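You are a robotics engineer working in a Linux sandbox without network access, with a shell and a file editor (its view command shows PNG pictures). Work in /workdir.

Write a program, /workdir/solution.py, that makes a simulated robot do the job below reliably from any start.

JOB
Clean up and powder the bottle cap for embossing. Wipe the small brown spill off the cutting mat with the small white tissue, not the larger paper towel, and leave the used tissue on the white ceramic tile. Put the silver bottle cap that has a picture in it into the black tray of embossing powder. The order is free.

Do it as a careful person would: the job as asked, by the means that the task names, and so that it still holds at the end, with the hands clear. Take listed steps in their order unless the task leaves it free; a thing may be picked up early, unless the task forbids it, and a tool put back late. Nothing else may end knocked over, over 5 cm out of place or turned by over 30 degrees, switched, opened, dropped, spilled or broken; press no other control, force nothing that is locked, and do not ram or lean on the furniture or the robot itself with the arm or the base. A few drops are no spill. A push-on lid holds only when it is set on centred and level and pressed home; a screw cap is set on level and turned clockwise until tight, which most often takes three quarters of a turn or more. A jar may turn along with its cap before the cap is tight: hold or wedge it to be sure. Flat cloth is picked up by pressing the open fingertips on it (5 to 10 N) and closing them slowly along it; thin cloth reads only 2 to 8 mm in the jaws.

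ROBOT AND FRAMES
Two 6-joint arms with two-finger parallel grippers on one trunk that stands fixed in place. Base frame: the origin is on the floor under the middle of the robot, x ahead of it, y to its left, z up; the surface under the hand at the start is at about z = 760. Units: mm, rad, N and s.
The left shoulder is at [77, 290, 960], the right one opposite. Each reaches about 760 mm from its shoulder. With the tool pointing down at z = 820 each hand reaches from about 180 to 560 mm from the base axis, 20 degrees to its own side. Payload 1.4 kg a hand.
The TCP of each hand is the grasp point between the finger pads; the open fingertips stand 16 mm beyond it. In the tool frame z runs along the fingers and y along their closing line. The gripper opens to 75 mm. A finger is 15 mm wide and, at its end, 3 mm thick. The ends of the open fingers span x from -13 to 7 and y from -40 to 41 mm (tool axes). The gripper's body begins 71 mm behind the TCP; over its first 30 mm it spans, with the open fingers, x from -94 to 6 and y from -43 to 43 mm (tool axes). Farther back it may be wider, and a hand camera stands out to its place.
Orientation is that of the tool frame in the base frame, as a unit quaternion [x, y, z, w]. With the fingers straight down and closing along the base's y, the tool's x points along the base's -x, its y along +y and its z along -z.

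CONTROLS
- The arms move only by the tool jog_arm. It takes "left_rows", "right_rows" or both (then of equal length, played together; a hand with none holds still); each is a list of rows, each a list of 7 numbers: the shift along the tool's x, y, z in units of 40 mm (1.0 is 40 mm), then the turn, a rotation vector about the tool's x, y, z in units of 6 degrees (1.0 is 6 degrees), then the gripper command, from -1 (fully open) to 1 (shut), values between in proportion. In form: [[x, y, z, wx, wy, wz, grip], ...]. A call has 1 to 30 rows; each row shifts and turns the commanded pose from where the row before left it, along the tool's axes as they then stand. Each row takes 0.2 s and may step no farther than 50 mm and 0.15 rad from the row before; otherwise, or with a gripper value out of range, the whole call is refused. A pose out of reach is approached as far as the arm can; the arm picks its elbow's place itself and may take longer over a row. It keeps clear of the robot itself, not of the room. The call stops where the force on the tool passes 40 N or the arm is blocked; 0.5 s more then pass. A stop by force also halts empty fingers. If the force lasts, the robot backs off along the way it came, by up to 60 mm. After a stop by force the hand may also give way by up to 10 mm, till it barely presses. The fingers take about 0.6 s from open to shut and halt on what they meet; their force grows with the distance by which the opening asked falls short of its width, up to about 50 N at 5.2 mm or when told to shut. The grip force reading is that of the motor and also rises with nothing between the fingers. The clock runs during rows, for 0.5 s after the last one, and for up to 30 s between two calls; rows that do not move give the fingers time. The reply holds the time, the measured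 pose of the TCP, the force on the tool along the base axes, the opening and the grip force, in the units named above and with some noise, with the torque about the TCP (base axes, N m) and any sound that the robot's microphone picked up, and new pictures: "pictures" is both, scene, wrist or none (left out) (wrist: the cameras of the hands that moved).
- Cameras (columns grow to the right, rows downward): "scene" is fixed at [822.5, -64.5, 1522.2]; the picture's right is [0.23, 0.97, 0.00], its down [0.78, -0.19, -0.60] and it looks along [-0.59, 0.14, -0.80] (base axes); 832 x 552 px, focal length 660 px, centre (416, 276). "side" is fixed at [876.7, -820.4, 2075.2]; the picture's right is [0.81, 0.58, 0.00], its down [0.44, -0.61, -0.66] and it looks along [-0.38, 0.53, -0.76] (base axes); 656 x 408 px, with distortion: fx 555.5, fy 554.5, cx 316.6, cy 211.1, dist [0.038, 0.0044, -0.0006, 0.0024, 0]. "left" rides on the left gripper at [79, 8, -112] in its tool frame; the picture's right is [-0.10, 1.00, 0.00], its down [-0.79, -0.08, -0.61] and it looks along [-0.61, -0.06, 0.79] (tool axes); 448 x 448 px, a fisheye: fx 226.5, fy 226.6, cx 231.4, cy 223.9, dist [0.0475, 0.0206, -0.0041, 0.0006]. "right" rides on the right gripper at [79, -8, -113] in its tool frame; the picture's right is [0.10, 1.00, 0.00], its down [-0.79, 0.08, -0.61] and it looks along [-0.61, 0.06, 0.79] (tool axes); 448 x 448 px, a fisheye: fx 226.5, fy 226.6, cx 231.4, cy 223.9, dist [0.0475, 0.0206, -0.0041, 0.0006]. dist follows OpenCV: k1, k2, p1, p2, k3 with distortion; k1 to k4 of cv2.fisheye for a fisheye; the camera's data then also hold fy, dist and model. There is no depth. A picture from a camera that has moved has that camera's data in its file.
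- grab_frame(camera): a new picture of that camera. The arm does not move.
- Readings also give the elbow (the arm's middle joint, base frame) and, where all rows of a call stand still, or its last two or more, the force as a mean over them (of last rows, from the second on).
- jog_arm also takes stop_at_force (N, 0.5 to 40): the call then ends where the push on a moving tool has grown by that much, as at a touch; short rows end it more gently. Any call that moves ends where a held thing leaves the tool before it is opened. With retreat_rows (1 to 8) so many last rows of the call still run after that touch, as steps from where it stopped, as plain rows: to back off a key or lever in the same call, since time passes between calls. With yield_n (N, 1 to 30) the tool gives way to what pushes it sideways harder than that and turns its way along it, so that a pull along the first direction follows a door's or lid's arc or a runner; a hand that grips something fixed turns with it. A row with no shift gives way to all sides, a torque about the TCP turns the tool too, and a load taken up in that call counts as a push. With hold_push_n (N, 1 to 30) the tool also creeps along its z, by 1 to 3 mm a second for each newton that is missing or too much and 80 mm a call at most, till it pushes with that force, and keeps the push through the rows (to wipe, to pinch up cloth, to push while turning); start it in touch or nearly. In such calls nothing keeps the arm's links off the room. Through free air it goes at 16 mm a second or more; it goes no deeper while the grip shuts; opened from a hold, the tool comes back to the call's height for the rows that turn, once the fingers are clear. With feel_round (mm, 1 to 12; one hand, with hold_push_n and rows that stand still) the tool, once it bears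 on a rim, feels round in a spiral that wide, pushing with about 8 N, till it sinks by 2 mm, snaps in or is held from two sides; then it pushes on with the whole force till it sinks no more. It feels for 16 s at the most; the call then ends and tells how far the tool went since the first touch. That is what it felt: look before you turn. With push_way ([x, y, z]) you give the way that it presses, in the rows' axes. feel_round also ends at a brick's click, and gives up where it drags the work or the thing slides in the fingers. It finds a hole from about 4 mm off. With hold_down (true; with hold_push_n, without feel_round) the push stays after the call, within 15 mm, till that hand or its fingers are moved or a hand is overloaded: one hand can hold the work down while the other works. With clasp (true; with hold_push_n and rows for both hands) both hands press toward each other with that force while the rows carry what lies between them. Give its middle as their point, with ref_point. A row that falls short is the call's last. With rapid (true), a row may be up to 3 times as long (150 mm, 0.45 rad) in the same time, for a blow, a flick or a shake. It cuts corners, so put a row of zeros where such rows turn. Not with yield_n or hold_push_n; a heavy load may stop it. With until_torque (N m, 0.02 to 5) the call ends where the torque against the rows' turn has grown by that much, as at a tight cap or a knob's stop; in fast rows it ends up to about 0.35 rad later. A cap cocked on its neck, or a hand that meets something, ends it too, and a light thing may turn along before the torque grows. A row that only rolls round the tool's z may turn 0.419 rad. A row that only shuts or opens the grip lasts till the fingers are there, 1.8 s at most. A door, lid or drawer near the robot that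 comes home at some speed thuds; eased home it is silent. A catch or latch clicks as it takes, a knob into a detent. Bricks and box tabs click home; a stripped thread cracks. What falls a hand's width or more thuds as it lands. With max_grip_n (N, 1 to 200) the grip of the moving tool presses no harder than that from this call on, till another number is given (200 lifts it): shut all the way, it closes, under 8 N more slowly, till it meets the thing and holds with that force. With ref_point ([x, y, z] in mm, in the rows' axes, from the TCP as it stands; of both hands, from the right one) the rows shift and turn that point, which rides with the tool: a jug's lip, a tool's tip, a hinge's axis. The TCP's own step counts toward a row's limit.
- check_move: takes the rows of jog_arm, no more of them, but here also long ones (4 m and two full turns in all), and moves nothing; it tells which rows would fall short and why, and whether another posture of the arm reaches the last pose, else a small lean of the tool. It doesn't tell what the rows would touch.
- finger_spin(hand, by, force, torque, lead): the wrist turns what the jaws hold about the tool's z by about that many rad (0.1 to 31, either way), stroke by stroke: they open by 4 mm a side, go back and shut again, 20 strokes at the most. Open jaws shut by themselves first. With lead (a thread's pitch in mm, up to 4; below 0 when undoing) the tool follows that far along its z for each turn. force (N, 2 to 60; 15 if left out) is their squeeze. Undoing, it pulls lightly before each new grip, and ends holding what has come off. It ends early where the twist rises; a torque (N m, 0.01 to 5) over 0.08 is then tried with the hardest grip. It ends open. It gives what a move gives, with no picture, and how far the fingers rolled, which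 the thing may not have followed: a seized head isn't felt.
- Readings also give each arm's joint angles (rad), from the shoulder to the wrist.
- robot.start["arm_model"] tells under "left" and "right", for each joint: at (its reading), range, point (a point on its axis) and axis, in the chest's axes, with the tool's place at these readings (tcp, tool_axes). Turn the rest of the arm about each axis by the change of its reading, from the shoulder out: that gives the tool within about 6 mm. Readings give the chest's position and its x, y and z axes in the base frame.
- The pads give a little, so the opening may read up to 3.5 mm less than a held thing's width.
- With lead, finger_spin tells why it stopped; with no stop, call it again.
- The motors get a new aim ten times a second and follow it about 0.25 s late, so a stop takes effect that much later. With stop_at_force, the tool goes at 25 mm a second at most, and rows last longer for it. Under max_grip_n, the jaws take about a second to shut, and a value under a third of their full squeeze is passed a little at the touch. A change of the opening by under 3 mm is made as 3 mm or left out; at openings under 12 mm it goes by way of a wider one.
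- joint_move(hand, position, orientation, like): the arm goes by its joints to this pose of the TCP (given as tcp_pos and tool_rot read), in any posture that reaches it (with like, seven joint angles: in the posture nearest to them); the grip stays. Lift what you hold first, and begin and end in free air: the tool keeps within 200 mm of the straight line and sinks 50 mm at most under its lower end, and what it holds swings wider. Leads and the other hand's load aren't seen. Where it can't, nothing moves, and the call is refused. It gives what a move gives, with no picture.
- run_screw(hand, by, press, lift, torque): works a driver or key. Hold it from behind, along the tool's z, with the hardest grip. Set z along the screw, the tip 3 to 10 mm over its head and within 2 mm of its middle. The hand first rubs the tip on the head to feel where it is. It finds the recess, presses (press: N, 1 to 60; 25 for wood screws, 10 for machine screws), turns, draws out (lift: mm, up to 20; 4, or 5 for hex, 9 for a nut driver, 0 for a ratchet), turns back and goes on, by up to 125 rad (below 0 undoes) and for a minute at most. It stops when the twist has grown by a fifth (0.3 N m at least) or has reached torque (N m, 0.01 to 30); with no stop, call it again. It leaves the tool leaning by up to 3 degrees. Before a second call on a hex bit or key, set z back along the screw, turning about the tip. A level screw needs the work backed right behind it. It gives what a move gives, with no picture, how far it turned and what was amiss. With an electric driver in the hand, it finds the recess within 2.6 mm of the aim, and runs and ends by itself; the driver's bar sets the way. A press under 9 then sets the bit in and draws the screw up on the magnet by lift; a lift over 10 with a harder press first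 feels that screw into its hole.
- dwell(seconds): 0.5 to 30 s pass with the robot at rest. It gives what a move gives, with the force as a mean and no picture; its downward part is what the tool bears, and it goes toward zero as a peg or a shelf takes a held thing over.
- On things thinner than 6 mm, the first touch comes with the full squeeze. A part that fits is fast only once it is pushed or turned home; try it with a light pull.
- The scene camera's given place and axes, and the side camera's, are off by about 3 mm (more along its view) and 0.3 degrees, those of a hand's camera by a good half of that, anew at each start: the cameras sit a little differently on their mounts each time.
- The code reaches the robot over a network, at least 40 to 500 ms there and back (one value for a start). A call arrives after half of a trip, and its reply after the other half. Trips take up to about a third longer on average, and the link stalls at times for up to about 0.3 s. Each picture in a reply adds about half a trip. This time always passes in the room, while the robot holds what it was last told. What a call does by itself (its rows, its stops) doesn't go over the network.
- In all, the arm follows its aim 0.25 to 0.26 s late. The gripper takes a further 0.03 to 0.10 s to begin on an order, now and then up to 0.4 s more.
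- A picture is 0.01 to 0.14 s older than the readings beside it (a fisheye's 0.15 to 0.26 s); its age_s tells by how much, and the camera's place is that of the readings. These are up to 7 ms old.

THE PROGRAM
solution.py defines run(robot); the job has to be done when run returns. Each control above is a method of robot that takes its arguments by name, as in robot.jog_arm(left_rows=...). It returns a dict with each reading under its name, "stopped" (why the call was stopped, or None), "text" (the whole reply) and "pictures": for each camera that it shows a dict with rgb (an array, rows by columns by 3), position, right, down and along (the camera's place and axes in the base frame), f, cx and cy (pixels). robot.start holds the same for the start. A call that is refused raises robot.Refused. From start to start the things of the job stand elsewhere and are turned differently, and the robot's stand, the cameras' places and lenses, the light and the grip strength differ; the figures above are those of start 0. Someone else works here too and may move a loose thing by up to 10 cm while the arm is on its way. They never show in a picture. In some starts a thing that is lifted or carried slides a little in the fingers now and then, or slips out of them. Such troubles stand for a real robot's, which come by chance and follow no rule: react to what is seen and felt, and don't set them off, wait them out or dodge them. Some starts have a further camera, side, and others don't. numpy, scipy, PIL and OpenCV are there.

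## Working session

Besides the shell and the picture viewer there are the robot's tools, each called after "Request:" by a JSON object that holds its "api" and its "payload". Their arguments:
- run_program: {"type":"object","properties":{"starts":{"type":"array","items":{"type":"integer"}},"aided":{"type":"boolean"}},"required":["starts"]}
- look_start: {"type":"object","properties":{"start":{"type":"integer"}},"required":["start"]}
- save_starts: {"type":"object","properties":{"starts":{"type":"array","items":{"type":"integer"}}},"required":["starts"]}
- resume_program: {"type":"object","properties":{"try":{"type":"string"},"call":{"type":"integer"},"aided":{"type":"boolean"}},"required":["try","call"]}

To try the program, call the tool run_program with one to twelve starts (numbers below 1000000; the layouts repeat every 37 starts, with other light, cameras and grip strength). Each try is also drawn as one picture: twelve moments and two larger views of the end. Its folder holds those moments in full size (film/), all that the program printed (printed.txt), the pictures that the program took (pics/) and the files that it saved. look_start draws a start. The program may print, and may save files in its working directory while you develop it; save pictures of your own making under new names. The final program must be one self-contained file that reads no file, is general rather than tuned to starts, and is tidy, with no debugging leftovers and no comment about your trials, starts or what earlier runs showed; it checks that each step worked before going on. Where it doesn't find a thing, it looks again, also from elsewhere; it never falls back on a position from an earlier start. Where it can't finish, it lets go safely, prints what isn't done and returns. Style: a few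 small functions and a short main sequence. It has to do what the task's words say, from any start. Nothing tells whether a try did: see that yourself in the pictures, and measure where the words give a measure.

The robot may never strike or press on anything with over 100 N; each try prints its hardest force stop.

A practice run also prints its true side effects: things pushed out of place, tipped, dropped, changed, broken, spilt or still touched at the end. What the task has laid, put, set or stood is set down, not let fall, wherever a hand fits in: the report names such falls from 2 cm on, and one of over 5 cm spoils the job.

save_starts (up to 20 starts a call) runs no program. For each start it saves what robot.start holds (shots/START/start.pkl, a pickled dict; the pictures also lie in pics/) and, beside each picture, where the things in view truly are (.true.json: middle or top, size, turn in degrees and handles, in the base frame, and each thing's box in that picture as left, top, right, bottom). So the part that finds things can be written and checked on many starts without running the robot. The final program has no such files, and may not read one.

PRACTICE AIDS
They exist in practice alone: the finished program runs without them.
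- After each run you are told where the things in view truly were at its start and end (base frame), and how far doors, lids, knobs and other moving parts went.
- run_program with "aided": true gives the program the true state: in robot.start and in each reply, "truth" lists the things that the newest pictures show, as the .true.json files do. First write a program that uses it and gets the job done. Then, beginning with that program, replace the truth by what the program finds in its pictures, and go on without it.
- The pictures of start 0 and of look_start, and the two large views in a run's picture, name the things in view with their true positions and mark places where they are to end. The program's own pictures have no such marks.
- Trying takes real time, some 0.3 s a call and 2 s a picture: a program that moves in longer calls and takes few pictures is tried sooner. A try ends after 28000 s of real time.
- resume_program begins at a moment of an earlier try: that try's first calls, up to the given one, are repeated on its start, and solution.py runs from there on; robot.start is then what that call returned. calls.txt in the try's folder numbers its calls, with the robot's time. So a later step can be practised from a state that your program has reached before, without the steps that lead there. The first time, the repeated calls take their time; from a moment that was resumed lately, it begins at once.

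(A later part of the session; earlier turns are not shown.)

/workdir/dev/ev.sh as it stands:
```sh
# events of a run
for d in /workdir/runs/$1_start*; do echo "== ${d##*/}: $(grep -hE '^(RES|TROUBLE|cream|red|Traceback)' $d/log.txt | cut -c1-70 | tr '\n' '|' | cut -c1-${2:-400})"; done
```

Request:
{"api": "run_program", "payload": {"starts": [1,4,6,7,8,9,10,11,12,13,16,17]}}

```text
start 1: the program ran to its end; ended at 210 s after 112 calls; force stops 0; side effects: none; picture: runs/026_start1/film.png
truly, at the start (base frame, mm): small tissue middle [565.0, -39.0, 763.0], its own corners [[529.0, -29.0, 762.0], [546.0, -71.0, 762.0], [601.0, -49.0, 762.0], [585.0, -7.0, 762.0]], 100% lying open; ceramic tile top [300.0, -100.0, 767.0], turned -93.0 degrees; picture bottle cap middle [564.0, 98.0, 764.0], turned 133.0 degrees; powder tray middle [473.0, 301.0, 783.0], turned 25.0 degrees; ceramic tile middle [300.0, -100.0, 763.0], turned -90.0 degrees; circle punch middle [583.0, -193.0, 787.0], turned 78.0 degrees; punch lever middle [589.0, -222.0, 797.0], turned to -0.0 degrees (shut 0.0, open 14.0); ink pad lid middle [662.0, 2.0, 775.0], turned 59.0 degrees
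truly, at the end (base frame, mm): small tissue middle [302.0, -99.0, 769.0], its own corners [[291.0, -107.0, 768.0], [294.0, -114.0, 767.0], [317.0, -82.0, 769.0], [303.0, -78.0, 767.0]], 26% lying open; ceramic tile top [300.0, -100.0, 767.0], turned -93.0 degrees; picture bottle cap middle [462.0, 296.0, 774.0], turned 166.0 degrees; powder tray middle [473.0, 301.0, 783.0], turned 25.0 degrees; tweezers middle [478.0, -408.0, 764.0], turned 0.0 degrees; tweezers leaf middle [480.0, -414.0, 764.0], turned to -0.0 degrees (shut 0.0, open 5.0); tea light middle [460.0, -620.0, 772.0], turned -90.0 degrees; teaspoon middle [502.0, 470.0, 768.0], turned 0.0 degrees; sorting dish middle [490.0, 600.0, 777.0], turned -90.0 degrees; candle snuffer middle [480.0, -700.0, 793.0], turned -90.0 degrees; tin lid middle [480.0, 730.0, 791.0], turned -90.0 degrees; heat tool switch middle [645.0, -500.0, 810.0], slid to 0.0 (shut 0.0, open 12.0); heat tool middle [616.0, -500.0, 784.0], turned 180.0 degrees; charm tin middle [480.0, 730.0, 776.0], turned -90.0 degrees; ceramic tile middle [300.0, -100.0, 763.0], turned -90.0 degrees; rubber stamp middle [610.0, 600.0, 789.0], turned -90.0 degrees
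truly, parts that move: punch lever turns from 0 (shut) to 14 (open) degrees: -0 at the start, -0 to -0 on the way, -0 at the end; tweezers leaf turns from 0 (shut) to 5 (open) degrees: -0 at the start, -0 to -0 on the way, -0 at the end; heat tool switch slides from 0 (shut) to 12 (open) mm: 0 at the start, 0 to 0 on the way, 0 at the end; lighter safety switch slides from 0 (shut) to 5 (open) mm: 0 at the start, 0 to 0 on the way, 0 at the end; lighter trigger slides from 0 (shut) to 8 (open) mm: -0 at the start, -0 to -0 on the way, -0 at the end

start 4: the program ran to its end; ended at 226 s after 111 calls; force stops 0; side effects: none; picture: runs/026_start4/film.png
truly, at the start (base frame, mm): small tissue middle [615.0, -139.0, 763.0], its own corners [[579.0, -129.0, 762.0], [596.0, -171.0, 762.0], [651.0, -149.0, 762.0], [635.0, -107.0, 762.0]], 100% lying open; ceramic tile top [350.0, -200.0, 767.0], turned -93.0 degrees; picture bottle cap middle [618.0, -24.0, 764.0], turned -93.0 degrees; powder tray middle [542.0, 111.0, 783.0], turned 139.0 degrees; ceramic tile middle [350.0, -200.0, 763.0], turned -90.0 degrees; circle punch middle [633.0, -293.0, 787.0], turned 78.0 degrees; punch lever middle [638.0, -322.0, 797.0], turned to -0.0 degrees (shut 0.0, open 14.0)
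truly, at the end (base frame, mm): small tissue middle [356.0, -202.0, 769.0], its own corners [[336.0, -209.0, 767.0], [343.0, -217.0, 767.0], [380.0, -194.0, 767.0], [366.0, -188.0, 767.0]], 24% lying open; ceramic tile top [350.0, -200.0, 767.0], turned -93.0 degrees; picture bottle cap middle [532.0, 106.0, 774.0], turned -79.0 degrees; powder tray middle [542.0, 111.0, 783.0], turned 139.0 degrees; sorting dish middle [540.0, 500.0, 777.0], turned -90.0 degrees; tweezers middle [528.0, -508.0, 764.0], turned 0.0 degrees; ceramic tile middle [350.0, -200.0, 763.0], turned -90.0 degrees; tweezers leaf middle [530.0, -514.0, 764.0], turned to -0.0 degrees (shut 0.0, open 5.0); tin lid middle [530.0, 630.0, 791.0], turned -90.0 degrees; teaspoon middle [552.0, 370.0, 768.0], turned 0.0 degrees; charm tin middle [530.0, 630.0, 776.0], turned -90.0 degrees; punch lever middle [638.0, -322.0, 797.0], turned to -0.0 degrees (shut 0.0, open 14.0); tea light middle [510.0, -720.0, 772.0], turned -90.0 degrees; rubber stamp middle [660.0, 500.0, 789.0], turned -90.0 degrees; circle punch middle [633.0, -293.0, 787.0], turned 78.0 degrees; backing card middle [650.0, 600.0, 760.0], turned -86.0 degrees
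truly, parts that move: punch lever turns from 0 (shut) to 14 (open) degrees: -0 at the start, -0 to -0 on the way, -0 at the end; tweezers leaf turns from 0 (shut) to 5 (open) degrees: -0 at the start, -0 to -0 on the way, -0 at the end; lighter safety switch slides from 0 (shut) to 5 (open) mm: 0 at the start, 0 to 0 on the way, 0 at the end; lighter trigger slides from 0 (shut) to 8 (open) mm: -0 at the start, -0 to -0 on the way, -0 at the end

start 6: the program ran to its end; ended at 297 s after 144 calls; force stops 0; side effects: none; picture: runs/026_start6/film.png
truly, at the start (base frame, mm): small tissue middle [565.0, -38.0, 763.0], its own corners [[529.0, -29.0, 762.0], [546.0, -71.0, 763.0], [601.0, -47.0, 762.0], [584.0, -6.0, 762.0]], 100% lying open; ceramic tile top [300.0, -100.0, 767.0], turned -93.0 degrees; picture bottle cap middle [574.0, -75.0, 764.0], turned -139.0 degrees; powder tray middle [469.0, 235.0, 783.0], turned 166.0 degrees; ceramic tile middle [300.0, -100.0, 763.0], turned -90.0 degrees; punch lever middle [589.0, -222.0, 797.0], turned to -0.0 degrees (shut 0.0, open 14.0); circle punch middle [583.0, -193.0, 787.0], turned 78.0 degrees; ink pad lid middle [662.0, 2.0, 775.0], turned 59.0 degrees; embossing ink pad middle [662.0, 2.0, 768.0], turned 59.0 degrees
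truly, at the end (base frame, mm): small tissue middle [304.0, -97.0, 769.0], its own corners [[295.0, -100.0, 767.0], [299.0, -114.0, 767.0], [319.0, -92.0, 767.0], [312.0, -79.0, 767.0]], 23% lying open; ceramic tile top [300.0, -100.0, 767.0], turned -93.0 degrees; picture bottle cap middle [473.0, 232.0, 774.0], turned -109.0 degrees; powder tray middle [469.0, 235.0, 783.0], turned 166.0 degrees; tweezers middle [478.0, -408.0, 764.0], turned 0.0 degrees; tweezers leaf middle [480.0, -414.0, 764.0], turned to -0.0 degrees (shut 0.0, open 5.0); sorting dish middle [490.0, 600.0, 777.0], turned -90.0 degrees; tea light middle [460.0, -620.0, 772.0], turned -90.0 degrees; teaspoon middle [502.0, 470.0, 768.0], turned 0.0 degrees; candle snuffer middle [480.0, -700.0, 793.0], turned -90.0 degrees; charm tin middle [480.0, 730.0, 776.0], turned -90.0 degrees; heat tool switch middle [645.0, -500.0, 810.0], slid to 0.0 (shut 0.0, open 12.0); rubber stamp middle [610.0, 600.0, 789.0], turned -90.0 degrees; heat tool middle [616.0, -500.0, 784.0], turned 180.0 degrees; ceramic tile middle [300.0, -100.0, 763.0], turned -90.0 degrees; punch lever middle [589.0, -222.0, 797.0], turned to -0.0 degrees (shut 0.0, open 14.0)
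truly, parts that move: punch lever turns from 0 (shut) to 14 (open) degrees: -0 at the start, -0 to -0 on the way, -0 at the end; tweezers leaf turns from 0 (shut) to 5 (open) degrees: -0 at the start, -0 to -0 on the way, -0 at the end; heat tool switch slides from 0 (shut) to 12 (open) mm: 0 at the start, 0 to 0 on the way, 0 at the end; lighter safety switch slides from 0 (shut) to 5 (open) mm: 0 at the start, 0 to 0 on the way, 0 at the end; lighter trigger slides from 0 (shut) to 8 (open) mm: -0 at the start, -0 to -0 on the way, -0 at the end

start 7: the program ran to its end; ended at 269 s after 113 calls; force stops 0; side effects: none; picture: runs/026_start7/film.png
truly, at the start (base frame, mm): small tissue middle [565.0, -89.0, 763.0], its own corners [[529.0, -79.0, 762.0], [546.0, -121.0, 762.0], [601.0, -99.0, 762.0], [585.0, -57.0, 762.0]], 100% lying open; ceramic tile top [300.0, -150.0, 767.0], turned -93.0 degrees; picture bottle cap middle [548.0, -15.0, 764.0], turned 6.0 degrees; powder tray middle [463.0, 224.0, 783.0], turned -88.0 degrees; ceramic tile middle [300.0, -150.0, 763.0], turned -90.0 degrees; circle punch middle [583.0, -243.0, 787.0], turned 78.0 degrees; punch lever middle [588.0, -272.0, 797.0], turned to -0.0 degrees (shut 0.0, open 14.0); blank bottle cap middle [637.0, -272.0, 776.0], turned -90.0 degrees; tweezers middle [478.0, -458.0, 764.0], turned 0.0 degrees; teaspoon middle [502.0, 420.0, 768.0], turned 0.0 degrees; ink pad lid middle [662.0, -48.0, 775.0], turned 59.0 degrees; tweezers leaf middle [480.0, -464.0, 764.0], turned to -0.0 degrees (shut 0.0, open 5.0); embossing ink pad middle [662.0, -48.0, 768.0], turned 59.0 degrees
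truly, at the end (base frame, mm): small tissue middle [300.0, -140.0, 768.0], its own corners [[278.0, -142.0, 767.0], [302.0, -160.0, 767.0], [314.0, -134.0, 767.0], [296.0, -121.0, 767.0]], 39% lying open; ceramic tile top [300.0, -150.0, 767.0], turned -93.0 degrees; picture bottle cap middle [465.0, 225.0, 774.0], turned 34.0 degrees; powder tray middle [463.0, 224.0, 783.0], turned -88.0 degrees; tweezers middle [478.0, -458.0, 764.0], turned 0.0 degrees; tweezers leaf middle [480.0, -464.0, 764.0], turned to -0.0 degrees (shut 0.0, open 5.0); sorting dish middle [490.0, 550.0, 777.0], turned -90.0 degrees; teaspoon middle [502.0, 420.0, 768.0], turned 0.0 degrees; ceramic tile middle [300.0, -150.0, 763.0], turned -90.0 degrees; tea light middle [460.0, -670.0, 772.0], turned -90.0 degrees; punch lever middle [588.0, -272.0, 797.0], turned to -0.0 degrees (shut 0.0, open 14.0); rubber stamp middle [610.0, 550.0, 789.0], turned -90.0 degrees; heat tool switch middle [645.0, -550.0, 810.0], slid to 0.0 (shut 0.0, open 12.0); heat tool middle [616.0, -550.0, 784.0], turned 180.0 degrees; candle snuffer middle [480.0, -750.0, 793.0], turned -90.0 degrees; circle punch middle [583.0, -243.0, 787.0], turned 78.0 degrees
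truly, parts that move: punch lever turns from 0 (shut) to 14 (open) degrees: -0 at the start, -0 to -0 on the way, -0 at the end; tweezers leaf turns from 0 (shut) to 5 (open) degrees: -0 at the start, -0 to -0 on the way, -0 at the end; heat tool switch slides from 0 (shut) to 12 (open) mm: 0 at the start, 0 to 0 on the way, 0 at the end; lighter safety switch slides from 0 (shut) to 5 (open) mm: 0 at the start, 0 to 0 on the way, 0 at the end; lighter trigger slides from 0 (shut) to 8 (open) mm: -0 at the start, -0 to -0 on the way, -0 at the end

start 8: the program ran to its end; ended at 199 s after 108 calls; force stops 0; side effects: none; picture: runs/026_start8/film.png
truly, at the start (base frame, mm): small tissue middle [565.0, -89.0, 763.0], its own corners [[529.0, -79.0, 762.0], [546.0, -121.0, 762.0], [601.0, -99.0, 762.0], [585.0, -57.0, 762.0]], 100% lying open; ceramic tile top [300.0, -150.0, 767.0], turned -93.0 degrees; picture bottle cap middle [535.0, 70.0, 764.0], turned -95.0 degrees; powder tray middle [470.0, 241.0, 783.0], turned 121.0 degrees; ceramic tile middle [300.0, -150.0, 763.0], turned -90.0 degrees; circle punch middle [583.0, -243.0, 787.0], turned 78.0 degrees; punch lever middle [588.0, -272.0, 797.0], turned to -0.0 degrees (shut 0.0, open 14.0); blank bottle cap middle [637.0, -272.0, 776.0], turned -90.0 degrees; ink pad lid middle [662.0, -48.0, 775.0], turned 59.0 degrees; embossing ink pad middle [662.0, -48.0, 768.0], turned 59.0 degrees; tweezers middle [478.0, -458.0, 764.0], turned 0.0 degrees; teaspoon middle [502.0, 420.0, 768.0], turned 0.0 degrees; tweezers leaf middle [480.0, -464.0, 764.0], turned to -0.0 degrees (shut 0.0, open 5.0)
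truly, at the end (base frame, mm): small tissue middle [304.0, -151.0, 769.0], its own corners [[287.0, -156.0, 767.0], [302.0, -166.0, 767.0], [318.0, -150.0, 767.0], [310.0, -134.0, 767.0]], 26% lying open; ceramic tile top [300.0, -150.0, 767.0], turned -93.0 degrees; picture bottle cap middle [465.0, 244.0, 774.0], turned -79.0 degrees; powder tray middle [470.0, 241.0, 783.0], turned 121.0 degrees; tweezers middle [478.0, -458.0, 764.0], turned 0.0 degrees; tweezers leaf middle [480.0, -464.0, 764.0], turned to -0.0 degrees (shut 0.0, open 5.0); sorting dish middle [490.0, 550.0, 777.0], turned -90.0 degrees; teaspoon middle [502.0, 420.0, 768.0], turned 0.0 degrees; tin lid middle [480.0, 680.0, 791.0], turned -90.0 degrees; ceramic tile middle [300.0, -150.0, 763.0], turned -90.0 degrees; tea light middle [460.0, -670.0, 772.0], turned -90.0 degrees; charm tin middle [480.0, 680.0, 776.0], turned -90.0 degrees; punch lever middle [588.0, -272.0, 797.0], turned to -0.0 degrees (shut 0.0, open 14.0); rubber stamp middle [610.0, 550.0, 789.0], turned -90.0 degrees; heat tool switch middle [645.0, -550.0, 810.0], slid to 0.0 (shut 0.0, open 12.0); heat tool middle [616.0, -550.0, 784.0], turned 180.0 degrees
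truly, parts that move: punch lever turns from 0 (shut) to 14 (open) degrees: -0 at the start, -0 to -0 on the way, -0 at the end; tweezers leaf turns from 0 (shut) to 5 (open) degrees: -0 at the start, -0 to -0 on the way, -0 at the end; heat tool switch slides from 0 (shut) to 12 (open) mm: 0 at the start, 0 to 0 on the way, 0 at the end; lighter safety switch slides from 0 (shut) to 5 (open) mm: 0 at the start, 0 to 0 on the way, 0 at the end; lighter trigger slides from 0 (shut) to 8 (open) mm: -0 at the start, -0 to -0 on the way, -0 at the end

start 9: the program ran to its end; ended at 281 s after 132 calls; force stops 0; side effects: wipe was laid on the spill, not wiped over it; picture: runs/026_start9/film.png
truly, at the start (base frame, mm): small tissue middle [565.0, -139.0, 763.0], its own corners [[529.0, -129.0, 762.0], [546.0, -171.0, 762.0], [601.0, -149.0, 762.0], [585.0, -107.0, 762.0]], 100% lying open; ceramic tile top [300.0, -200.0, 767.0], turned -93.0 degrees; picture bottle cap middle [538.0, -173.0, 764.0], turned 48.0 degrees; powder tray middle [493.0, 101.0, 783.0], turned 112.0 degrees; ceramic tile middle [300.0, -200.0, 763.0], turned -90.0 degrees; punch lever middle [588.0, -322.0, 797.0], turned to -0.0 degrees (shut 0.0, open 14.0); circle punch middle [583.0, -293.0, 787.0], turned 78.0 degrees; blank bottle cap middle [637.0, -322.0, 776.0], turned -90.0 degrees; tweezers middle [478.0, -508.0, 764.0], turned 0.0 degrees; tweezers leaf middle [480.0, -514.0, 764.0], turned to -0.0 degrees (shut 0.0, open 5.0); ink pad lid middle [662.0, -98.0, 775.0], turned 59.0 degrees; embossing ink pad middle [662.0, -98.0, 768.0], turned 59.0 degrees; wooden block middle [670.0, -336.0, 768.0], turned -12.0 degrees
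truly, at the end (base frame, mm): small tissue middle [303.0, -198.0, 768.0], its own corners [[289.0, -183.0, 769.0], [300.0, -214.0, 770.0], [323.0, -205.0, 767.0], [313.0, -185.0, 767.0]], 40% lying open; ceramic tile top [300.0, -200.0, 767.0], turned -93.0 degrees; picture bottle cap middle [486.0, 96.0, 774.0], turned 130.0 degrees; powder tray middle [493.0, 101.0, 783.0], turned 112.0 degrees; sorting dish middle [490.0, 500.0, 777.0], turned -90.0 degrees; tweezers middle [478.0, -508.0, 764.0], turned 0.0 degrees; tweezers leaf middle [480.0, -514.0, 764.0], turned to -0.0 degrees (shut 0.0, open 5.0); tin lid middle [480.0, 630.0, 791.0], turned -90.0 degrees; teaspoon middle [502.0, 370.0, 768.0], turned 0.0 degrees; charm tin middle [480.0, 630.0, 776.0], turned -90.0 degrees; ceramic tile middle [300.0, -200.0, 763.0], turned -90.0 degrees; rubber stamp middle [610.0, 500.0, 789.0], turned -90.0 degrees; tea light middle [460.0, -720.0, 772.0], turned -90.0 degrees; punch lever middle [588.0, -322.0, 797.0], turned to -0.0 degrees (shut 0.0, open 14.0); backing card middle [600.0, 600.0, 760.0], turned -86.0 degrees; circle punch middle [583.0, -293.0, 787.0], turned 78.0 degrees
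truly, parts that move: punch lever turns from 0 (shut) to 14 (open) degrees: -0 at the start, -0 to -0 on the way, -0 at the end; tweezers leaf turns from 0 (shut) to 5 (open) degrees: -0 at the start, -0 to -0 on the way, -0 at the end; lighter trigger slides from 0 (shut) to 8 (open) mm: -0 at the start, -0 to -0 on the way, -0 at the end; lighter safety switch slides from 0 (shut) to 5 (open) mm: 0 at the start, 0 to 0 on the way, 0 at the end
Trying again: the cap is not in the fingers

start 10: the program ran to its end; ended at 220 s after 114 calls; force stops 0; side effects: none; picture: runs/026_start10/film.png
truly, at the start (base frame, mm): small tissue middle [565.0, -139.0, 763.0], its own corners [[529.0, -129.0, 762.0], [546.0, -171.0, 762.0], [601.0, -149.0, 762.0], [585.0, -107.0, 762.0]], 100% lying open; ceramic tile top [300.0, -200.0, 767.0], turned -93.0 degrees; picture bottle cap middle [545.0, -175.0, 764.0], turned 119.0 degrees; powder tray middle [473.0, 168.0, 783.0], turned 49.0 degrees; ceramic tile middle [300.0, -200.0, 763.0], turned -90.0 degrees; punch lever middle [588.0, -322.0, 797.0], turned to -0.0 degrees (shut 0.0, open 14.0); circle punch middle [583.0, -293.0, 787.0], turned 78.0 degrees; tweezers middle [478.0, -508.0, 764.0], turned 0.0 degrees; blank bottle cap middle [637.0, -322.0, 776.0], turned -90.0 degrees; tweezers leaf middle [480.0, -514.0, 764.0], turned to -0.0 degrees (shut 0.0, open 5.0); wooden block middle [670.0, -336.0, 768.0], turned -12.0 degrees; ink pad lid middle [662.0, -98.0, 775.0], turned 59.0 degrees; embossing ink pad middle [662.0, -98.0, 768.0], turned 59.0 degrees
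truly, at the end (base frame, mm): small tissue middle [309.0, -202.0, 768.0], its own corners [[294.0, -190.0, 767.0], [302.0, -218.0, 767.0], [331.0, -203.0, 767.0], [317.0, -183.0, 767.0]], 42% lying open; ceramic tile top [300.0, -200.0, 767.0], turned -93.0 degrees; picture bottle cap middle [458.0, 154.0, 774.0], turned 152.0 degrees; powder tray middle [473.0, 168.0, 783.0], turned 49.0 degrees; tweezers middle [478.0, -508.0, 764.0], turned 0.0 degrees; sorting dish middle [490.0, 500.0, 777.0], turned -90.0 degrees; tweezers leaf middle [480.0, -514.0, 764.0], turned to -0.0 degrees (shut 0.0, open 5.0); tin lid middle [480.0, 630.0, 791.0], turned -90.0 degrees; teaspoon middle [502.0, 370.0, 768.0], turned 0.0 degrees; ceramic tile middle [300.0, -200.0, 763.0], turned -90.0 degrees; charm tin middle [480.0, 630.0, 776.0], turned -90.0 degrees; tea light middle [460.0, -720.0, 772.0], turned -90.0 degrees; punch lever middle [588.0, -322.0, 797.0], turned to -0.0 degrees (shut 0.0, open 14.0); rubber stamp middle [610.0, 500.0, 789.0], turned -90.0 degrees; circle punch middle [583.0, -293.0, 787.0], turned 78.0 degrees; backing card middle [600.0, 600.0, 760.0], turned -86.0 degrees
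truly, parts that move: punch lever turns from 0 (shut) to 14 (open) degrees: -0 at the start, -0 to -0 on the way, -0 at the end; tweezers leaf turns from 0 (shut) to 5 (open) degrees: -0 at the start, -0 to -0 on the way, -0 at the end; lighter safety switch slides from 0 (shut) to 5 (open) mm: 0 at the start, 0 to 0 on the way, 0 at the end; lighter trigger slides from 0 (shut) to 8 (open) mm: -0 at the start, -0 to -0 on the way, -0 at the end; heat tool switch slides from 0 (shut) to 12 (open) mm: 0 at the start, 0 to 0 on the way, 0 at the end

start 11: the program ran to its end; ended at 221 s after 107 calls; force stops 0; side effects: none; picture: runs/026_start11/film.png
truly, at the start (base frame, mm): small tissue middle [615.0, -39.0, 763.0], its own corners [[579.0, -29.0, 762.0], [596.0, -71.0, 762.0], [651.0, -49.0, 762.0], [635.0, -7.0, 762.0]], 100% lying open; ceramic tile top [350.0, -100.0, 767.0], turned -93.0 degrees; picture bottle cap middle [525.0, 86.0, 764.0], turned 19.0 degrees; powder tray middle [537.0, 297.0, 783.0], turned -172.0 degrees; ceramic tile middle [350.0, -100.0, 763.0], turned -90.0 degrees
truly, at the end (base frame, mm): small tissue middle [350.0, -104.0, 770.0], its own corners [[335.0, -110.0, 767.0], [344.0, -130.0, 770.0], [365.0, -96.0, 767.0], [358.0, -86.0, 767.0]], 30% lying open; ceramic tile top [350.0, -100.0, 767.0], turned -93.0 degrees; picture bottle cap middle [547.0, 296.0, 774.0], turned 39.0 degrees; powder tray middle [537.0, 297.0, 783.0], turned -172.0 degrees; tweezers middle [528.0, -408.0, 764.0], turned 0.0 degrees; tea light middle [510.0, -620.0, 772.0], turned -90.0 degrees; sorting dish middle [540.0, 600.0, 777.0], turned -90.0 degrees; teaspoon middle [552.0, 470.0, 768.0], turned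 0.0 degrees; candle snuffer middle [530.0, -700.0, 793.0], turned -90.0 degrees; ceramic tile middle [350.0, -100.0, 763.0], turned -90.0 degrees; tin lid middle [530.0, 730.0, 791.0], turned -90.0 degrees; charm tin middle [530.0, 730.0, 776.0], turned -90.0 degrees
truly, parts that move: tweezers leaf turns from 0 (shut) to 5 (open) degrees: -0 at the start, -0 to -0 on the way, -0 at the end; punch lever turns from 0 (shut) to 14 (open) degrees: -0 at the start, -0 to -0 on the way, -0 at the end; heat tool switch slides from 0 (shut) to 12 (open) mm: 0 at the start, 0 to 0 on the way, 0 at the end; lighter safety switch slides from 0 (shut) to 5 (open) mm: 0 at the start, 0 to 0 on the way, 0 at the end

start 12: the program ran to its end; ended at 278 s after 104 calls; force stops 0; side effects: none; picture: runs/026_start12/film.png
truly, at the start (base frame, mm): small tissue middle [565.0, -89.0, 763.0], its own corners [[529.0, -79.0, 762.0], [546.0, -121.0, 762.0], [601.0, -99.0, 762.0], [585.0, -57.0, 762.0]], 100% lying open; ceramic tile top [300.0, -150.0, 767.0], turned -93.0 degrees; picture bottle cap middle [483.0, 54.0, 764.0], turned -156.0 degrees; powder tray middle [455.0, 223.0, 783.0], turned 78.0 degrees; ceramic tile middle [300.0, -150.0, 763.0], turned -90.0 degrees; punch lever middle [588.0, -272.0, 797.0], turned to -0.0 degrees (shut 0.0, open 14.0); circle punch middle [583.0, -243.0, 787.0], turned 78.0 degrees; tweezers middle [478.0, -458.0, 764.0], turned 0.0 degrees; blank bottle cap middle [637.0, -272.0, 776.0], turned -90.0 degrees; tweezers leaf middle [480.0, -464.0, 764.0], turned to -0.0 degrees (shut 0.0, open 5.0); teaspoon middle [502.0, 420.0, 768.0], turned 0.0 degrees; ink pad lid middle [662.0, -48.0, 775.0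], turned 59.0 degrees; embossing ink pad middle [662.0, -48.0, 768.0], turned 59.0 degrees
truly, at the end (base frame, mm): small tissue middle [305.0, -154.0, 768.0], its own corners [[288.0, -141.0, 767.0], [293.0, -172.0, 767.0], [323.0, -143.0, 767.0], [313.0, -139.0, 769.0]], 30% lying open; ceramic tile top [300.0, -150.0, 767.0], turned -93.0 degrees; picture bottle cap middle [449.0, 224.0, 774.0], turned -138.0 degrees; powder tray middle [455.0, 223.0, 783.0], turned 78.0 degrees; tweezers middle [478.0, -458.0, 764.0], turned 0.0 degrees; tweezers leaf middle [480.0, -464.0, 764.0], turned to -0.0 degrees (shut 0.0, open 5.0); sorting dish middle [490.0, 550.0, 777.0], turned -90.0 degrees; teaspoon middle [502.0, 420.0, 768.0], turned 0.0 degrees; tea light middle [460.0, -670.0, 772.0], turned -90.0 degrees; ceramic tile middle [300.0, -150.0, 763.0], turned -90.0 degrees; rubber stamp middle [610.0, 550.0, 789.0], turned -90.0 degrees; punch lever middle [589.0, -272.0, 797.0], turned to -0.0 degrees (shut 0.0, open 14.0); candle snuffer middle [480.0, -750.0, 793.0], turned -90.0 degrees; heat tool switch middle [645.0, -550.0, 810.0], slid to 0.0 (shut 0.0, open 12.0); heat tool middle [616.0, -550.0, 784.0], turned 180.0 degrees; backing card middle [600.0, 650.0, 760.0], turned -86.0 degrees
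truly, parts that move: punch lever turns from 0 (shut) to 14 (open) degrees: -0 at the start, -0 to -0 on the way, -0 at the end; tweezers leaf turns from 0 (shut) to 5 (open) degrees: -0 at the start, -0 to -0 on the way, -0 at the end; heat tool switch slides from 0 (shut) to 12 (open) mm: 0 at the start, 0 to 0 on the way, 0 at the end; lighter safety switch slides from 0 (shut) to 5 (open) mm: 0 at the start, 0 to 0 on the way, 0 at the end; lighter trigger slides from 0 (shut) to 8 (open) mm: -0 at the start, -0 to -0 on the way, -0 at the end

start 13: the program ran to its end; ended at 239 s after 110 calls; force stops 0; side effects: none; picture: runs/026_start13/film.png
truly, at the start (base frame, mm): small tissue middle [565.0, -139.0, 763.0], its own corners [[529.0, -129.0, 762.0], [546.0, -171.0, 762.0], [601.0, -149.0, 762.0], [585.0, -107.0, 762.0]], 100% lying open; ceramic tile top [300.0, -200.0, 767.0], turned -93.0 degrees; picture bottle cap middle [509.0, -43.0, 764.0], turned 138.0 degrees; powder tray middle [481.0, 161.0, 783.0], turned 125.0 degrees; ceramic tile middle [300.0, -200.0, 763.0], turned -90.0 degrees; circle punch middle [583.0, -293.0, 787.0], turned 78.0 degrees; punch lever middle [588.0, -322.0, 797.0], turned to -0.0 degrees (shut 0.0, open 14.0); ink pad lid middle [662.0, -98.0, 775.0], turned 59.0 degrees; embossing ink pad middle [662.0, -98.0, 768.0], turned 59.0 degrees; blank bottle cap middle [637.0, -322.0, 776.0], turned -90.0 degrees; teaspoon middle [502.0, 370.0, 768.0], turned 0.0 degrees
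truly, at the end (base frame, mm): small tissue middle [302.0, -209.0, 769.0], its own corners [[287.0, -213.0, 767.0], [288.0, -219.0, 767.0], [323.0, -202.0, 767.0], [310.0, -196.0, 767.0]], 29% lying open; ceramic tile top [300.0, -200.0, 767.0], turned -93.0 degrees; picture bottle cap middle [482.0, 150.0, 774.0], turned 152.0 degrees; powder tray middle [481.0, 161.0, 783.0], turned 125.0 degrees; tweezers middle [478.0, -508.0, 764.0], turned 0.0 degrees; tweezers leaf middle [480.0, -514.0, 764.0], turned to -0.0 degrees (shut 0.0, open 5.0); sorting dish middle [490.0, 500.0, 777.0], turned -90.0 degrees; ceramic tile middle [300.0, -200.0, 763.0], turned -90.0 degrees; teaspoon middle [502.0, 370.0, 768.0], turned 0.0 degrees; tin lid middle [480.0, 630.0, 791.0], turned -90.0 degrees; charm tin middle [480.0, 630.0, 776.0], turned -90.0 degrees; tea light middle [460.0, -720.0, 772.0], turned -90.0 degrees; punch lever middle [588.0, -322.0, 797.0], turned to -0.0 degrees (shut 0.0, open 14.0); rubber stamp middle [610.0, 500.0, 789.0], turned -90.0 degrees; circle punch middle [583.0, -293.0, 787.0], turned 78.0 degrees; heat tool middle [616.0, -600.0, 784.0], turned 180.0 degrees
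truly, parts that move: punch lever turns from 0 (shut) to 14 (open) degrees: -0 at the start, -0 to -0 on the way, -0 at the end; tweezers leaf turns from 0 (shut) to 5 (open) degrees: -0 at the start, -0 to -0 on the way, -0 at the end; lighter trigger slides from 0 (shut) to 8 (open) mm: -0 at the start, -0 to -0 on the way, -0 at the end; lighter safety switch slides from 0 (shut) to 5 (open) mm: 0 at the start, 0 to 0 on the way, 0 at the end

start 16: the program ran to its end; ended at 262 s after 149 calls; force stops 0; side effects: none; picture: runs/026_start16/film.png
truly, at the start (base frame, mm): small tissue middle [615.0, -139.0, 763.0], its own corners [[579.0, -129.0, 762.0], [596.0, -171.0, 762.0], [651.0, -149.0, 762.0], [635.0, -107.0, 762.0]], 100% lying open; ceramic tile top [350.0, -200.0, 767.0], turned -93.0 degrees; picture bottle cap middle [620.0, -13.0, 764.0], turned -37.0 degrees; powder tray middle [543.0, 204.0, 783.0], turned 41.0 degrees; ceramic tile middle [350.0, -200.0, 763.0], turned -90.0 degrees; circle punch middle [633.0, -293.0, 787.0], turned 78.0 degrees; punch lever middle [638.0, -322.0, 797.0], turned to -0.0 degrees (shut 0.0, open 14.0)
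truly, at the end (base frame, mm): small tissue middle [354.0, -209.0, 769.0], its own corners [[329.0, -204.0, 767.0], [340.0, -227.0, 767.0], [376.0, -206.0, 767.0], [364.0, -194.0, 767.0]], 37% lying open; ceramic tile top [350.0, -200.0, 767.0], turned -93.0 degrees; picture bottle cap middle [530.0, 204.0, 774.0], turned 7.0 degrees; powder tray middle [543.0, 204.0, 783.0], turned 41.0 degrees; tweezers middle [528.0, -508.0, 764.0], turned 0.0 degrees; sorting dish middle [540.0, 500.0, 777.0], turned -90.0 degrees; tweezers leaf middle [530.0, -514.0, 764.0], turned to -0.0 degrees (shut 0.0, open 5.0); ceramic tile middle [350.0, -200.0, 763.0], turned -90.0 degrees; tin lid middle [530.0, 630.0, 791.0], turned -90.0 degrees; charm tin middle [530.0, 630.0, 776.0], turned -90.0 degrees; teaspoon middle [552.0, 370.0, 768.0], turned 0.0 degrees; tea light middle [510.0, -720.0, 772.0], turned -90.0 degrees; punch lever middle [638.0, -322.0, 797.0], turned to -0.0 degrees (shut 0.0, open 14.0); rubber stamp middle [660.0, 500.0, 789.0], turned -90.0 degrees; circle punch middle [633.0, -293.0, 787.0], turned 78.0 degrees
truly, parts that move: punch lever turns from 0 (shut) to 14 (open) degrees: -0 at the start, -0 to -0 on the way, -0 at the end; tweezers leaf turns from 0 (shut) to 5 (open) degrees: -0 at the start, -0 to -0 on the way, -0 at the end; lighter safety switch slides from 0 (shut) to 5 (open) mm: 0 at the start, 0 to 0 on the way, 0 at the end; lighter trigger slides from 0 (shut) to 8 (open) mm: -0 at the start, -0 to -0 on the way, -0 at the end

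start 17: the program ran to its end; ended at 372 s after 149 calls; force stops 0; side effects: none; picture: runs/026_start17/film.png
truly, at the start (base frame, mm): small tissue middle [565.0, -89.0, 763.0], its own corners [[529.0, -79.0, 762.0], [546.0, -121.0, 762.0], [601.0, -99.0, 762.0], [585.0, -57.0, 762.0]], 100% lying open; ceramic tile top [300.0, -150.0, 767.0], turned -93.0 degrees; picture bottle cap middle [542.0, -31.0, 764.0], turned -77.0 degrees; powder tray middle [486.0, 194.0, 783.0], turned 74.0 degrees; ceramic tile middle [300.0, -150.0, 763.0], turned -90.0 degrees; punch lever middle [588.0, -272.0, 797.0], turned to -0.0 degrees (shut 0.0, open 14.0); circle punch middle [583.0, -243.0, 787.0], turned 78.0 degrees; tweezers middle [478.0, -458.0, 764.0], turned 0.0 degrees; tweezers leaf middle [480.0, -464.0, 764.0], turned to -0.0 degrees (shut 0.0, open 5.0); blank bottle cap middle [637.0, -272.0, 776.0], turned -90.0 degrees; teaspoon middle [502.0, 420.0, 768.0], turned 0.0 degrees; ink pad lid middle [662.0, -48.0, 775.0], turned 59.0 degrees
truly, at the end (base frame, mm): small tissue middle [299.0, -144.0, 768.0], its own corners [[280.0, -141.0, 767.0], [291.0, -166.0, 767.0], [319.0, -144.0, 767.0], [303.0, -128.0, 767.0]], 38% lying open; ceramic tile top [300.0, -150.0, 767.0], turned -93.0 degrees; picture bottle cap middle [542.0, -31.0, 764.0], turned -77.0 degrees; powder tray middle [486.0, 194.0, 783.0], turned 74.0 degrees; tweezers middle [478.0, -458.0, 764.0], turned 0.0 degrees; tweezers leaf middle [480.0, -464.0, 764.0], turned to -0.0 degrees (shut 0.0, open 5.0); tea light middle [460.0, -670.0, 772.0], turned -90.0 degrees; ceramic tile middle [300.0, -150.0, 763.0], turned -90.0 degrees; teaspoon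 middle [502.0, 420.0, 768.0], turned 0.0 degrees; sorting dish middle [490.0, 550.0, 777.0], turned -90.0 degrees; punch lever middle [588.0, -272.0, 797.0], turned to -0.0 degrees (shut 0.0, open 14.0); candle snuffer middle [480.0, -750.0, 793.0], turned -90.0 degrees; heat tool middle [616.0, -550.0, 784.0], turned 180.0 degrees; circle punch middle [583.0, -243.0, 787.0], turned 78.0 degrees; tin lid middle [480.0, 680.0, 791.0], turned -90.0 degrees; charm tin middle [480.0, 680.0, 776.0], turned -90.0 degrees
truly, parts that move: punch lever turns from 0 (shut) to 14 (open) degrees: -0 at the start, -0 to -0 on the way, -0 at the end; tweezers leaf turns from 0 (shut) to 5 (open) degrees: -0 at the start, -0 to -0 on the way, -0 at the end; heat tool switch slides from 0 (shut) to 12 (open) mm: 0 at the start, 0 to 0 on the way, 0 at the end; lighter safety switch slides from 0 (shut) to 5 (open) mm: 0 at the start, 0 to 0 on the way, 0 at the end; lighter trigger slides from 0 (shut) to 8 (open) mm: -0 at the start, -0 to -0 on the way, -0 at the end
Trying again: the cap is no longer where it was
Trying again: the cap is no longer where it was
Trying again: the cap is no longer where it was
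Trying again: the cap is no longer where it was
Trying again: the cap is no longer where it was
Trying again: the cap is no longer where it was
Not done: the cap is not in the tray.
```

```bash
sh /workdir/dev/ev.sh 026
```

```text
== 026_start1: cream 3 [  0. -41.]|RES 11 198 708 0.279 [1.3 2.3 0. ]|cream 539 [5.2 3.9]|cream 510 [4.2 3.8]|red 0|red 105|
== 026_start10: cream 0 None|RES 11 181 644 0.281 [-9.7 -2.6 -0. ]|cream 921 [10.8 -1. ]|cream 901 [11.3 -1.7]|red 0|red 112|
== 026_start11: cream 0 None|RES 11 216 666 0.324 [-7.4 -4.4 -0. ]|cream 510 [-1.9 -7.4]|cream 532 [-0.9 -6. ]|red 0|red 113|
== 026_start12: cream 0 None|RES 11 199 682 0.292 [-4.5  1.9  0. ]|cream 621 [ 6.  -5.1]|cream 621 [ 5.8 -4.6]|red 0|red 118|
== 026_start13: cream 0 None|RES 11 131 656 0.2 [6.  3.6 0. ]|cream 538 [ 4.5 -7.2]|cream 525 [ 2.8 -8.8]|red 0|red 107|
== 026_start16: cream 0 None|RES 11 192 639 0.3 [6.2 1.  0. ]|cream 775 [ 4.7 -7.2]|cream 752 [ 2.9 -9.8]|red 0|red 0|red 107|
== 026_start17: cream 0 None|RES 11 165 649 0.254 [7.3 2.4 0. ]|cream 786 [-1.4  3.8]|cream 792 [-1.4  5.7]|red 0|TROUBLE the cap is no longer where it was|red 0|TROUBLE the cap is no longer where it was|red 0|TROUBLE the cap is no longer where it was|red 0|TROUBLE the cap is no longer where it was|red 0|TROUBLE the cap is no longer where it was|red 0|TROUBLE the cap is no longer where it was|
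== 026_start4: cream 0 None|RES 11 196 631 0.311 [ 2.6  2.8 -0. ]|cream 423 [6.8 0.4]|cream 415 [ 7.  -1.1]|red 0|red 137|
== 026_start6: cream 0 None|RES 11 111 689 0.161 [ 3.8  5.2 -0. ]|cream 440 [8.1 4. ]|cream 429 [7.2 4.8]|red 0|red 0|red 110|
== 026_start7: cream 0 None|RES 11 205 701 0.293 [-4.   0.5  0. ]|cream 857 [-0.  10.7]|cream 818 [ 0.8 10.7]|red 0|red 106|
== 026_start8: cream 0 None|RES 11 185 668 0.277 [ 1.7  4.4 -0. ]|cream 473 [5.8 1.6]|cream 460 [5.9 0.1]|red 0|red 118|
== 026_start9: cream 0 None|RES 11 181 637 0.284 [-1.9 -1.6 -0. ]|cream 783 [5.  4.4]|cream 762 [4.7 3. ]|red 0|TROUBLE the cap is not in the fingers|red 0|red 124|
```

```bash
cd /workdir/dev; cp ../solution.py old/sol_026.py; grep -E " wipe|pick" ../runs/026_start9/log.txt | cut -c1-150 | sed -n 9,50p; echo; grep -E "^(found|PLAN|guess|#)" ../runs/026_start17/log.txt | sed -n 26,44p | cut -c1-170
```

```text
    r clean_up/pick       t=47 at [ 570.4 -138.2  767.4] [17.5 19.4 -0. ] off [-0.9 -0.4 -1.6] F [-2.1 -0.6 -0.1] gap 23.6 0.1 
    r pick/press          t=49 at [ 571.3 -136.9  765.2] [17.5 21.  -0. ] off - F [-5.1 -2.3  7.5] gap 23.6 0.1 
#7  r clean_up/pick       look at [ 572.1 -137.   766.3] [17.5 21.1 -0.1] match 0.89 0.60 err [4.1 1.3 5.9] [ 2.5 -1.2 -1.1]
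    r clean_up/pick       t=53 at [ 574.9 -136.2  766.2] [17.4 21.8  0.1] off - F [4.4 0.2 6.1] gap 1.5 53.0 
    r clean_up/pick       t=54 at [ 565.7 -138.7  771.6] [17.6 19.2 -0.1] off - F [-6.6 -3.6  0.3] gap 1.5 53.0 
    r pick/rise           t=57 at [ 562.6 -140.   831.4] [17.6 17.8  0. ] off [ -3.1  -1.3 -10.6] F [ 9.6  3.7 -1.1] gap 1.5 52.7 
#8  r clean_up/pick       look at [ 562.6 -140.   831.4] [17.6 17.8  0. ] match 0.89 0.60 err [4.1 1.3 5.9] [ 2.5 -1.2 -1.1]
#9  r wipe/measure        look at [ 486.2 -103.1  849.8] [24.4 20.   0.1] match 0.93 0.71 err [3.8 2.9 4.3] [ 2.5 -0.8 -1.2]
#11 r wipe/measure        look at [ 485.1 -102.7  857.7] [24.9 21.8  0.2] match 0.94 0.69 err [2.1 4.2 4.9] [ 2.5 -0.9 -0.9]
#18 r pick/locate         look at [ 521.1 -189.2  887.2] [13.3 20.9  0.2] match 0.89 0.65 err [4.1 1.1 5.7] [ 2.5 -1.3 -1.4]
    r pick/travel         t=168 at [ 542.7 -172.4  848.3] [14.4 20.5  0.1] off [-3.3 -1.4  6.3] F [-10.9  -4.9  -2.1] gap 45.6 0.0 
    r powder_ca/pick      t=169 at [ 547.7 -167.8  824.9] [15.  20.2  0.2] off [1.7 3.2 2.9] F [-0.7 -0.9  0.7] gap 45.6 0.0 
#19 r powder_ca/pick      look at [ 547.4 -167.3  824.5] [15.1 20.   0.2] match 0.78 0.66 err [3.9 1.6 5.2] [ 2.5 -1.2 -1.2]
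    r powder_ca/pick      t=171 at [ 546.5 -167.8  796.4] [15.2 19.9  0.1] off [0.5 3.2 0.4] F [-1.8 -0.7  1.2] gap 45.6 0.0 
#20 r powder_ca/pick      look at [ 546.7 -167.5  796.5] [15.3 19.9  0.2] match 0.78 0.65 err [4.  1.9 5.4] [ 2.5 -1.2 -1.2]
    r powder_ca/pick      t=172 at [ 544.9 -170.2  780.6] [15.  20.1  0.2] off [-1.1  0.8  0.6] F [-4.7 -0.8  2.1] gap 45.6 0.2 
    r powder_ca/pick      t=174 at [ 545.5 -171.4  767.3] [15.  20.  -0.1] off [-0.5 -0.4 -1.7] F [4.7 1.6 1.3] gap 45.6 0.1 
    r pick/press          t=175 at [ 544.9 -171.5  764.9] [15.  20.4 -0.1] off - F [3.5 1.3 6.6] gap 45.6 0.0 
#21 r powder_ca/pick      look at [ 544.8 -169.6  765.2] [15.1 20.5 -0.2] match 0.86 0.54 err [3.9 3.8 5.7] [ 2.5 -1.3 -1. ]
    r powder_ca/pick      t=181 at [ 549.3 -168.   765. ] [15.1 21.9  0. ] off - F [-1.5  0.2  6. ] gap 0.0 33.5 
    r powder_ca/pick      t=182 at [ 540.8 -170.3  766.2] [15.2 19.8  0. ] off - F [-3.4 -0.5 -1.4] gap 0.0 34.4 
#23 r pick/locate         look at [ 510.1 -180.2  889.3] [14.2 20.5 -0.3] match 0.87 0.68 err [3.8 2.3 5.4] [ 2.5 -1.2 -1.3]
    r pick/travel         t=212 at [ 519.8 -179.3  851.6] [14.5 20.5  0. ] off [-1.  -3.   9.6] F [-7.4 -1.7 -0.8] gap 45.0 0.1 
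    r powder_ca/pick      t=213 at [ 523.  -175.3  824.4] [15.1 20.5  0.1] off [2.3 1.  2.4] F [ 3.9 -0.2  1.3] gap 45.0 0.1 
#24 r powder_ca/pick      look at [ 523.4 -175.8  824.5] [15.1 20.5  0.1] match 0.81 0.68 err [4.2 1.7 5.5] [ 2.4 -1.2 -1.2]
    r powder_ca/pick      t=215 at [ 518.6 -175.4  793.7] [15.3 19.8 -0.1] off [-2.2  0.8 -2.3] F [-8.4 -3.5  1.4] gap 45.0 0.1 
#25 r powder_ca/pick      look at [ 519.3 -174.8  794.6] [15.3 20.1  0. ] match 0.84 0.69 err [4.8 2.3 6.4] [ 2.6 -1.5 -1.2]
    r powder_ca/pick      t=216 at [ 521.9 -174.5  781.8] [15.3 20.2  0.1] off [1.1 1.8 1.8] F [ 2.  -0.3  1.5] gap 45.0 0.0 
    r powder_ca/pick      t=217 at [ 520.5 -175.7  770.1] [15.2 19.8  0.1] off [-0.3  0.5  1.1] F [ 0.2 -0.6  1.7] gap 45.0 0.0 
    r pick/press          t=219 at [ 519.5 -176.1  765.6] [15.1 20.7  0.1] off - F [1.5 0.1 7.4] gap 45.0 0.0 
    r pick/press          t=220 at [ 519.5 -176.4  765.4] [15.1 21.   0. ] off - F [1.1 0.2 9.9] gap 45.0 0.0 
#26 r powder_ca/pick      look at [ 519.1 -175.   765.2] [15.3 20.9 -0. ] match 0.87 0.60 err [4.4 3.7 6.2] [ 2.5 -1.4 -1. ]
    r powder_ca/pick      t=240 at [ 520.5 -174.   765.2] [15.3 21.4  0. ] off - F [-3.  -1.1  9.4] gap 31.5 4.6 
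    r powder_ca/pick      t=241 at [ 516.5 -175.7  766.3] [15.3 20.3  0.1] off - F [ 1.5  0.9 -1.3] gap 31.5 4.8 
    r pick/rise           t=243 at [ 509.8 -177.7  832.4] [15.4 18.   0. ] off [-6.8 -2.  -9.6] F [ 0.4 -0.1 -2.7] gap 31.5 4.8 
#27 r powder_ca/pick      look at [ 509.8 -177.7  832.4] [15.4 18.   0. ] match 0.87 0.60 err [4.4 3.7 6.2] [ 2.5 -1.4 -1. ]

found tile [-3. -5.  0.]
#13 r put/set_down        look at [ 300.8 -144.2  771. ] [32.9 20.4 -0. ] match 0.44 0.65 err [ 3.4 -0.4 -0.6] [-2.8  1.   3.7]
#14 r put/set_down        look at [ 300.4 -144.9  769.7] [33.  20.1 -0.2] match 0.44 0.65 err [ 3.4 -0.4 -0.6] [-2.8  1.   3.7]
#15 r clean_up/shed       look at [ 296.4 -148.2  805.8] [32.8 19.4 -0.2] match 0.44 0.65 err [ 3.4 -0.4 -0.6] [-2.8  1.   3.7]
guess tile [ 299.  -144.8  767. ]
#16 r clean_up/locate     look at [ 274.4 -160.4  881. ] [33.1 20.  -0.2] match 0.09 0.49 err [ 3.4 -0.4 -0.6] [-2.8  1.   3.7]
found tile [ 298.  -146.8  767. ]
guess tray None
guess tray [493.4 191.1 786. ]
#17 l powder_ca/locate    look at [475.3 232.9 885.1] [-13.2  20.5  -1.4] match 0.58 0.39 err [12.6 30.7 -0.1] [-1.6 -0.1  0.5]
found tray [483.1 221.5 786. ]
guess cap None
guess cap [544. -29. 764.]
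#18 r pick/locate         look at [520.8 -55.  885.1] [28.1 21.4 -0.2] match 0.61 0.72 err [ 4.6 -4.2 -2. ] [-2.1  0.1  3.5]
found cap [545. -29. 764.]
PLAN cap left 0 [545. -29. 764.]
#19 l powder_ca/pick      look at [544.9 -29.9 823.5] [-34.5  29.9   0. ] match 0.54 0.66 err [12.6 30.7 -0.1] [-1.6 -0.1  0.5]
found [ 4. 30.  0.]
guess tray [483.1 221.5 786. ]
```

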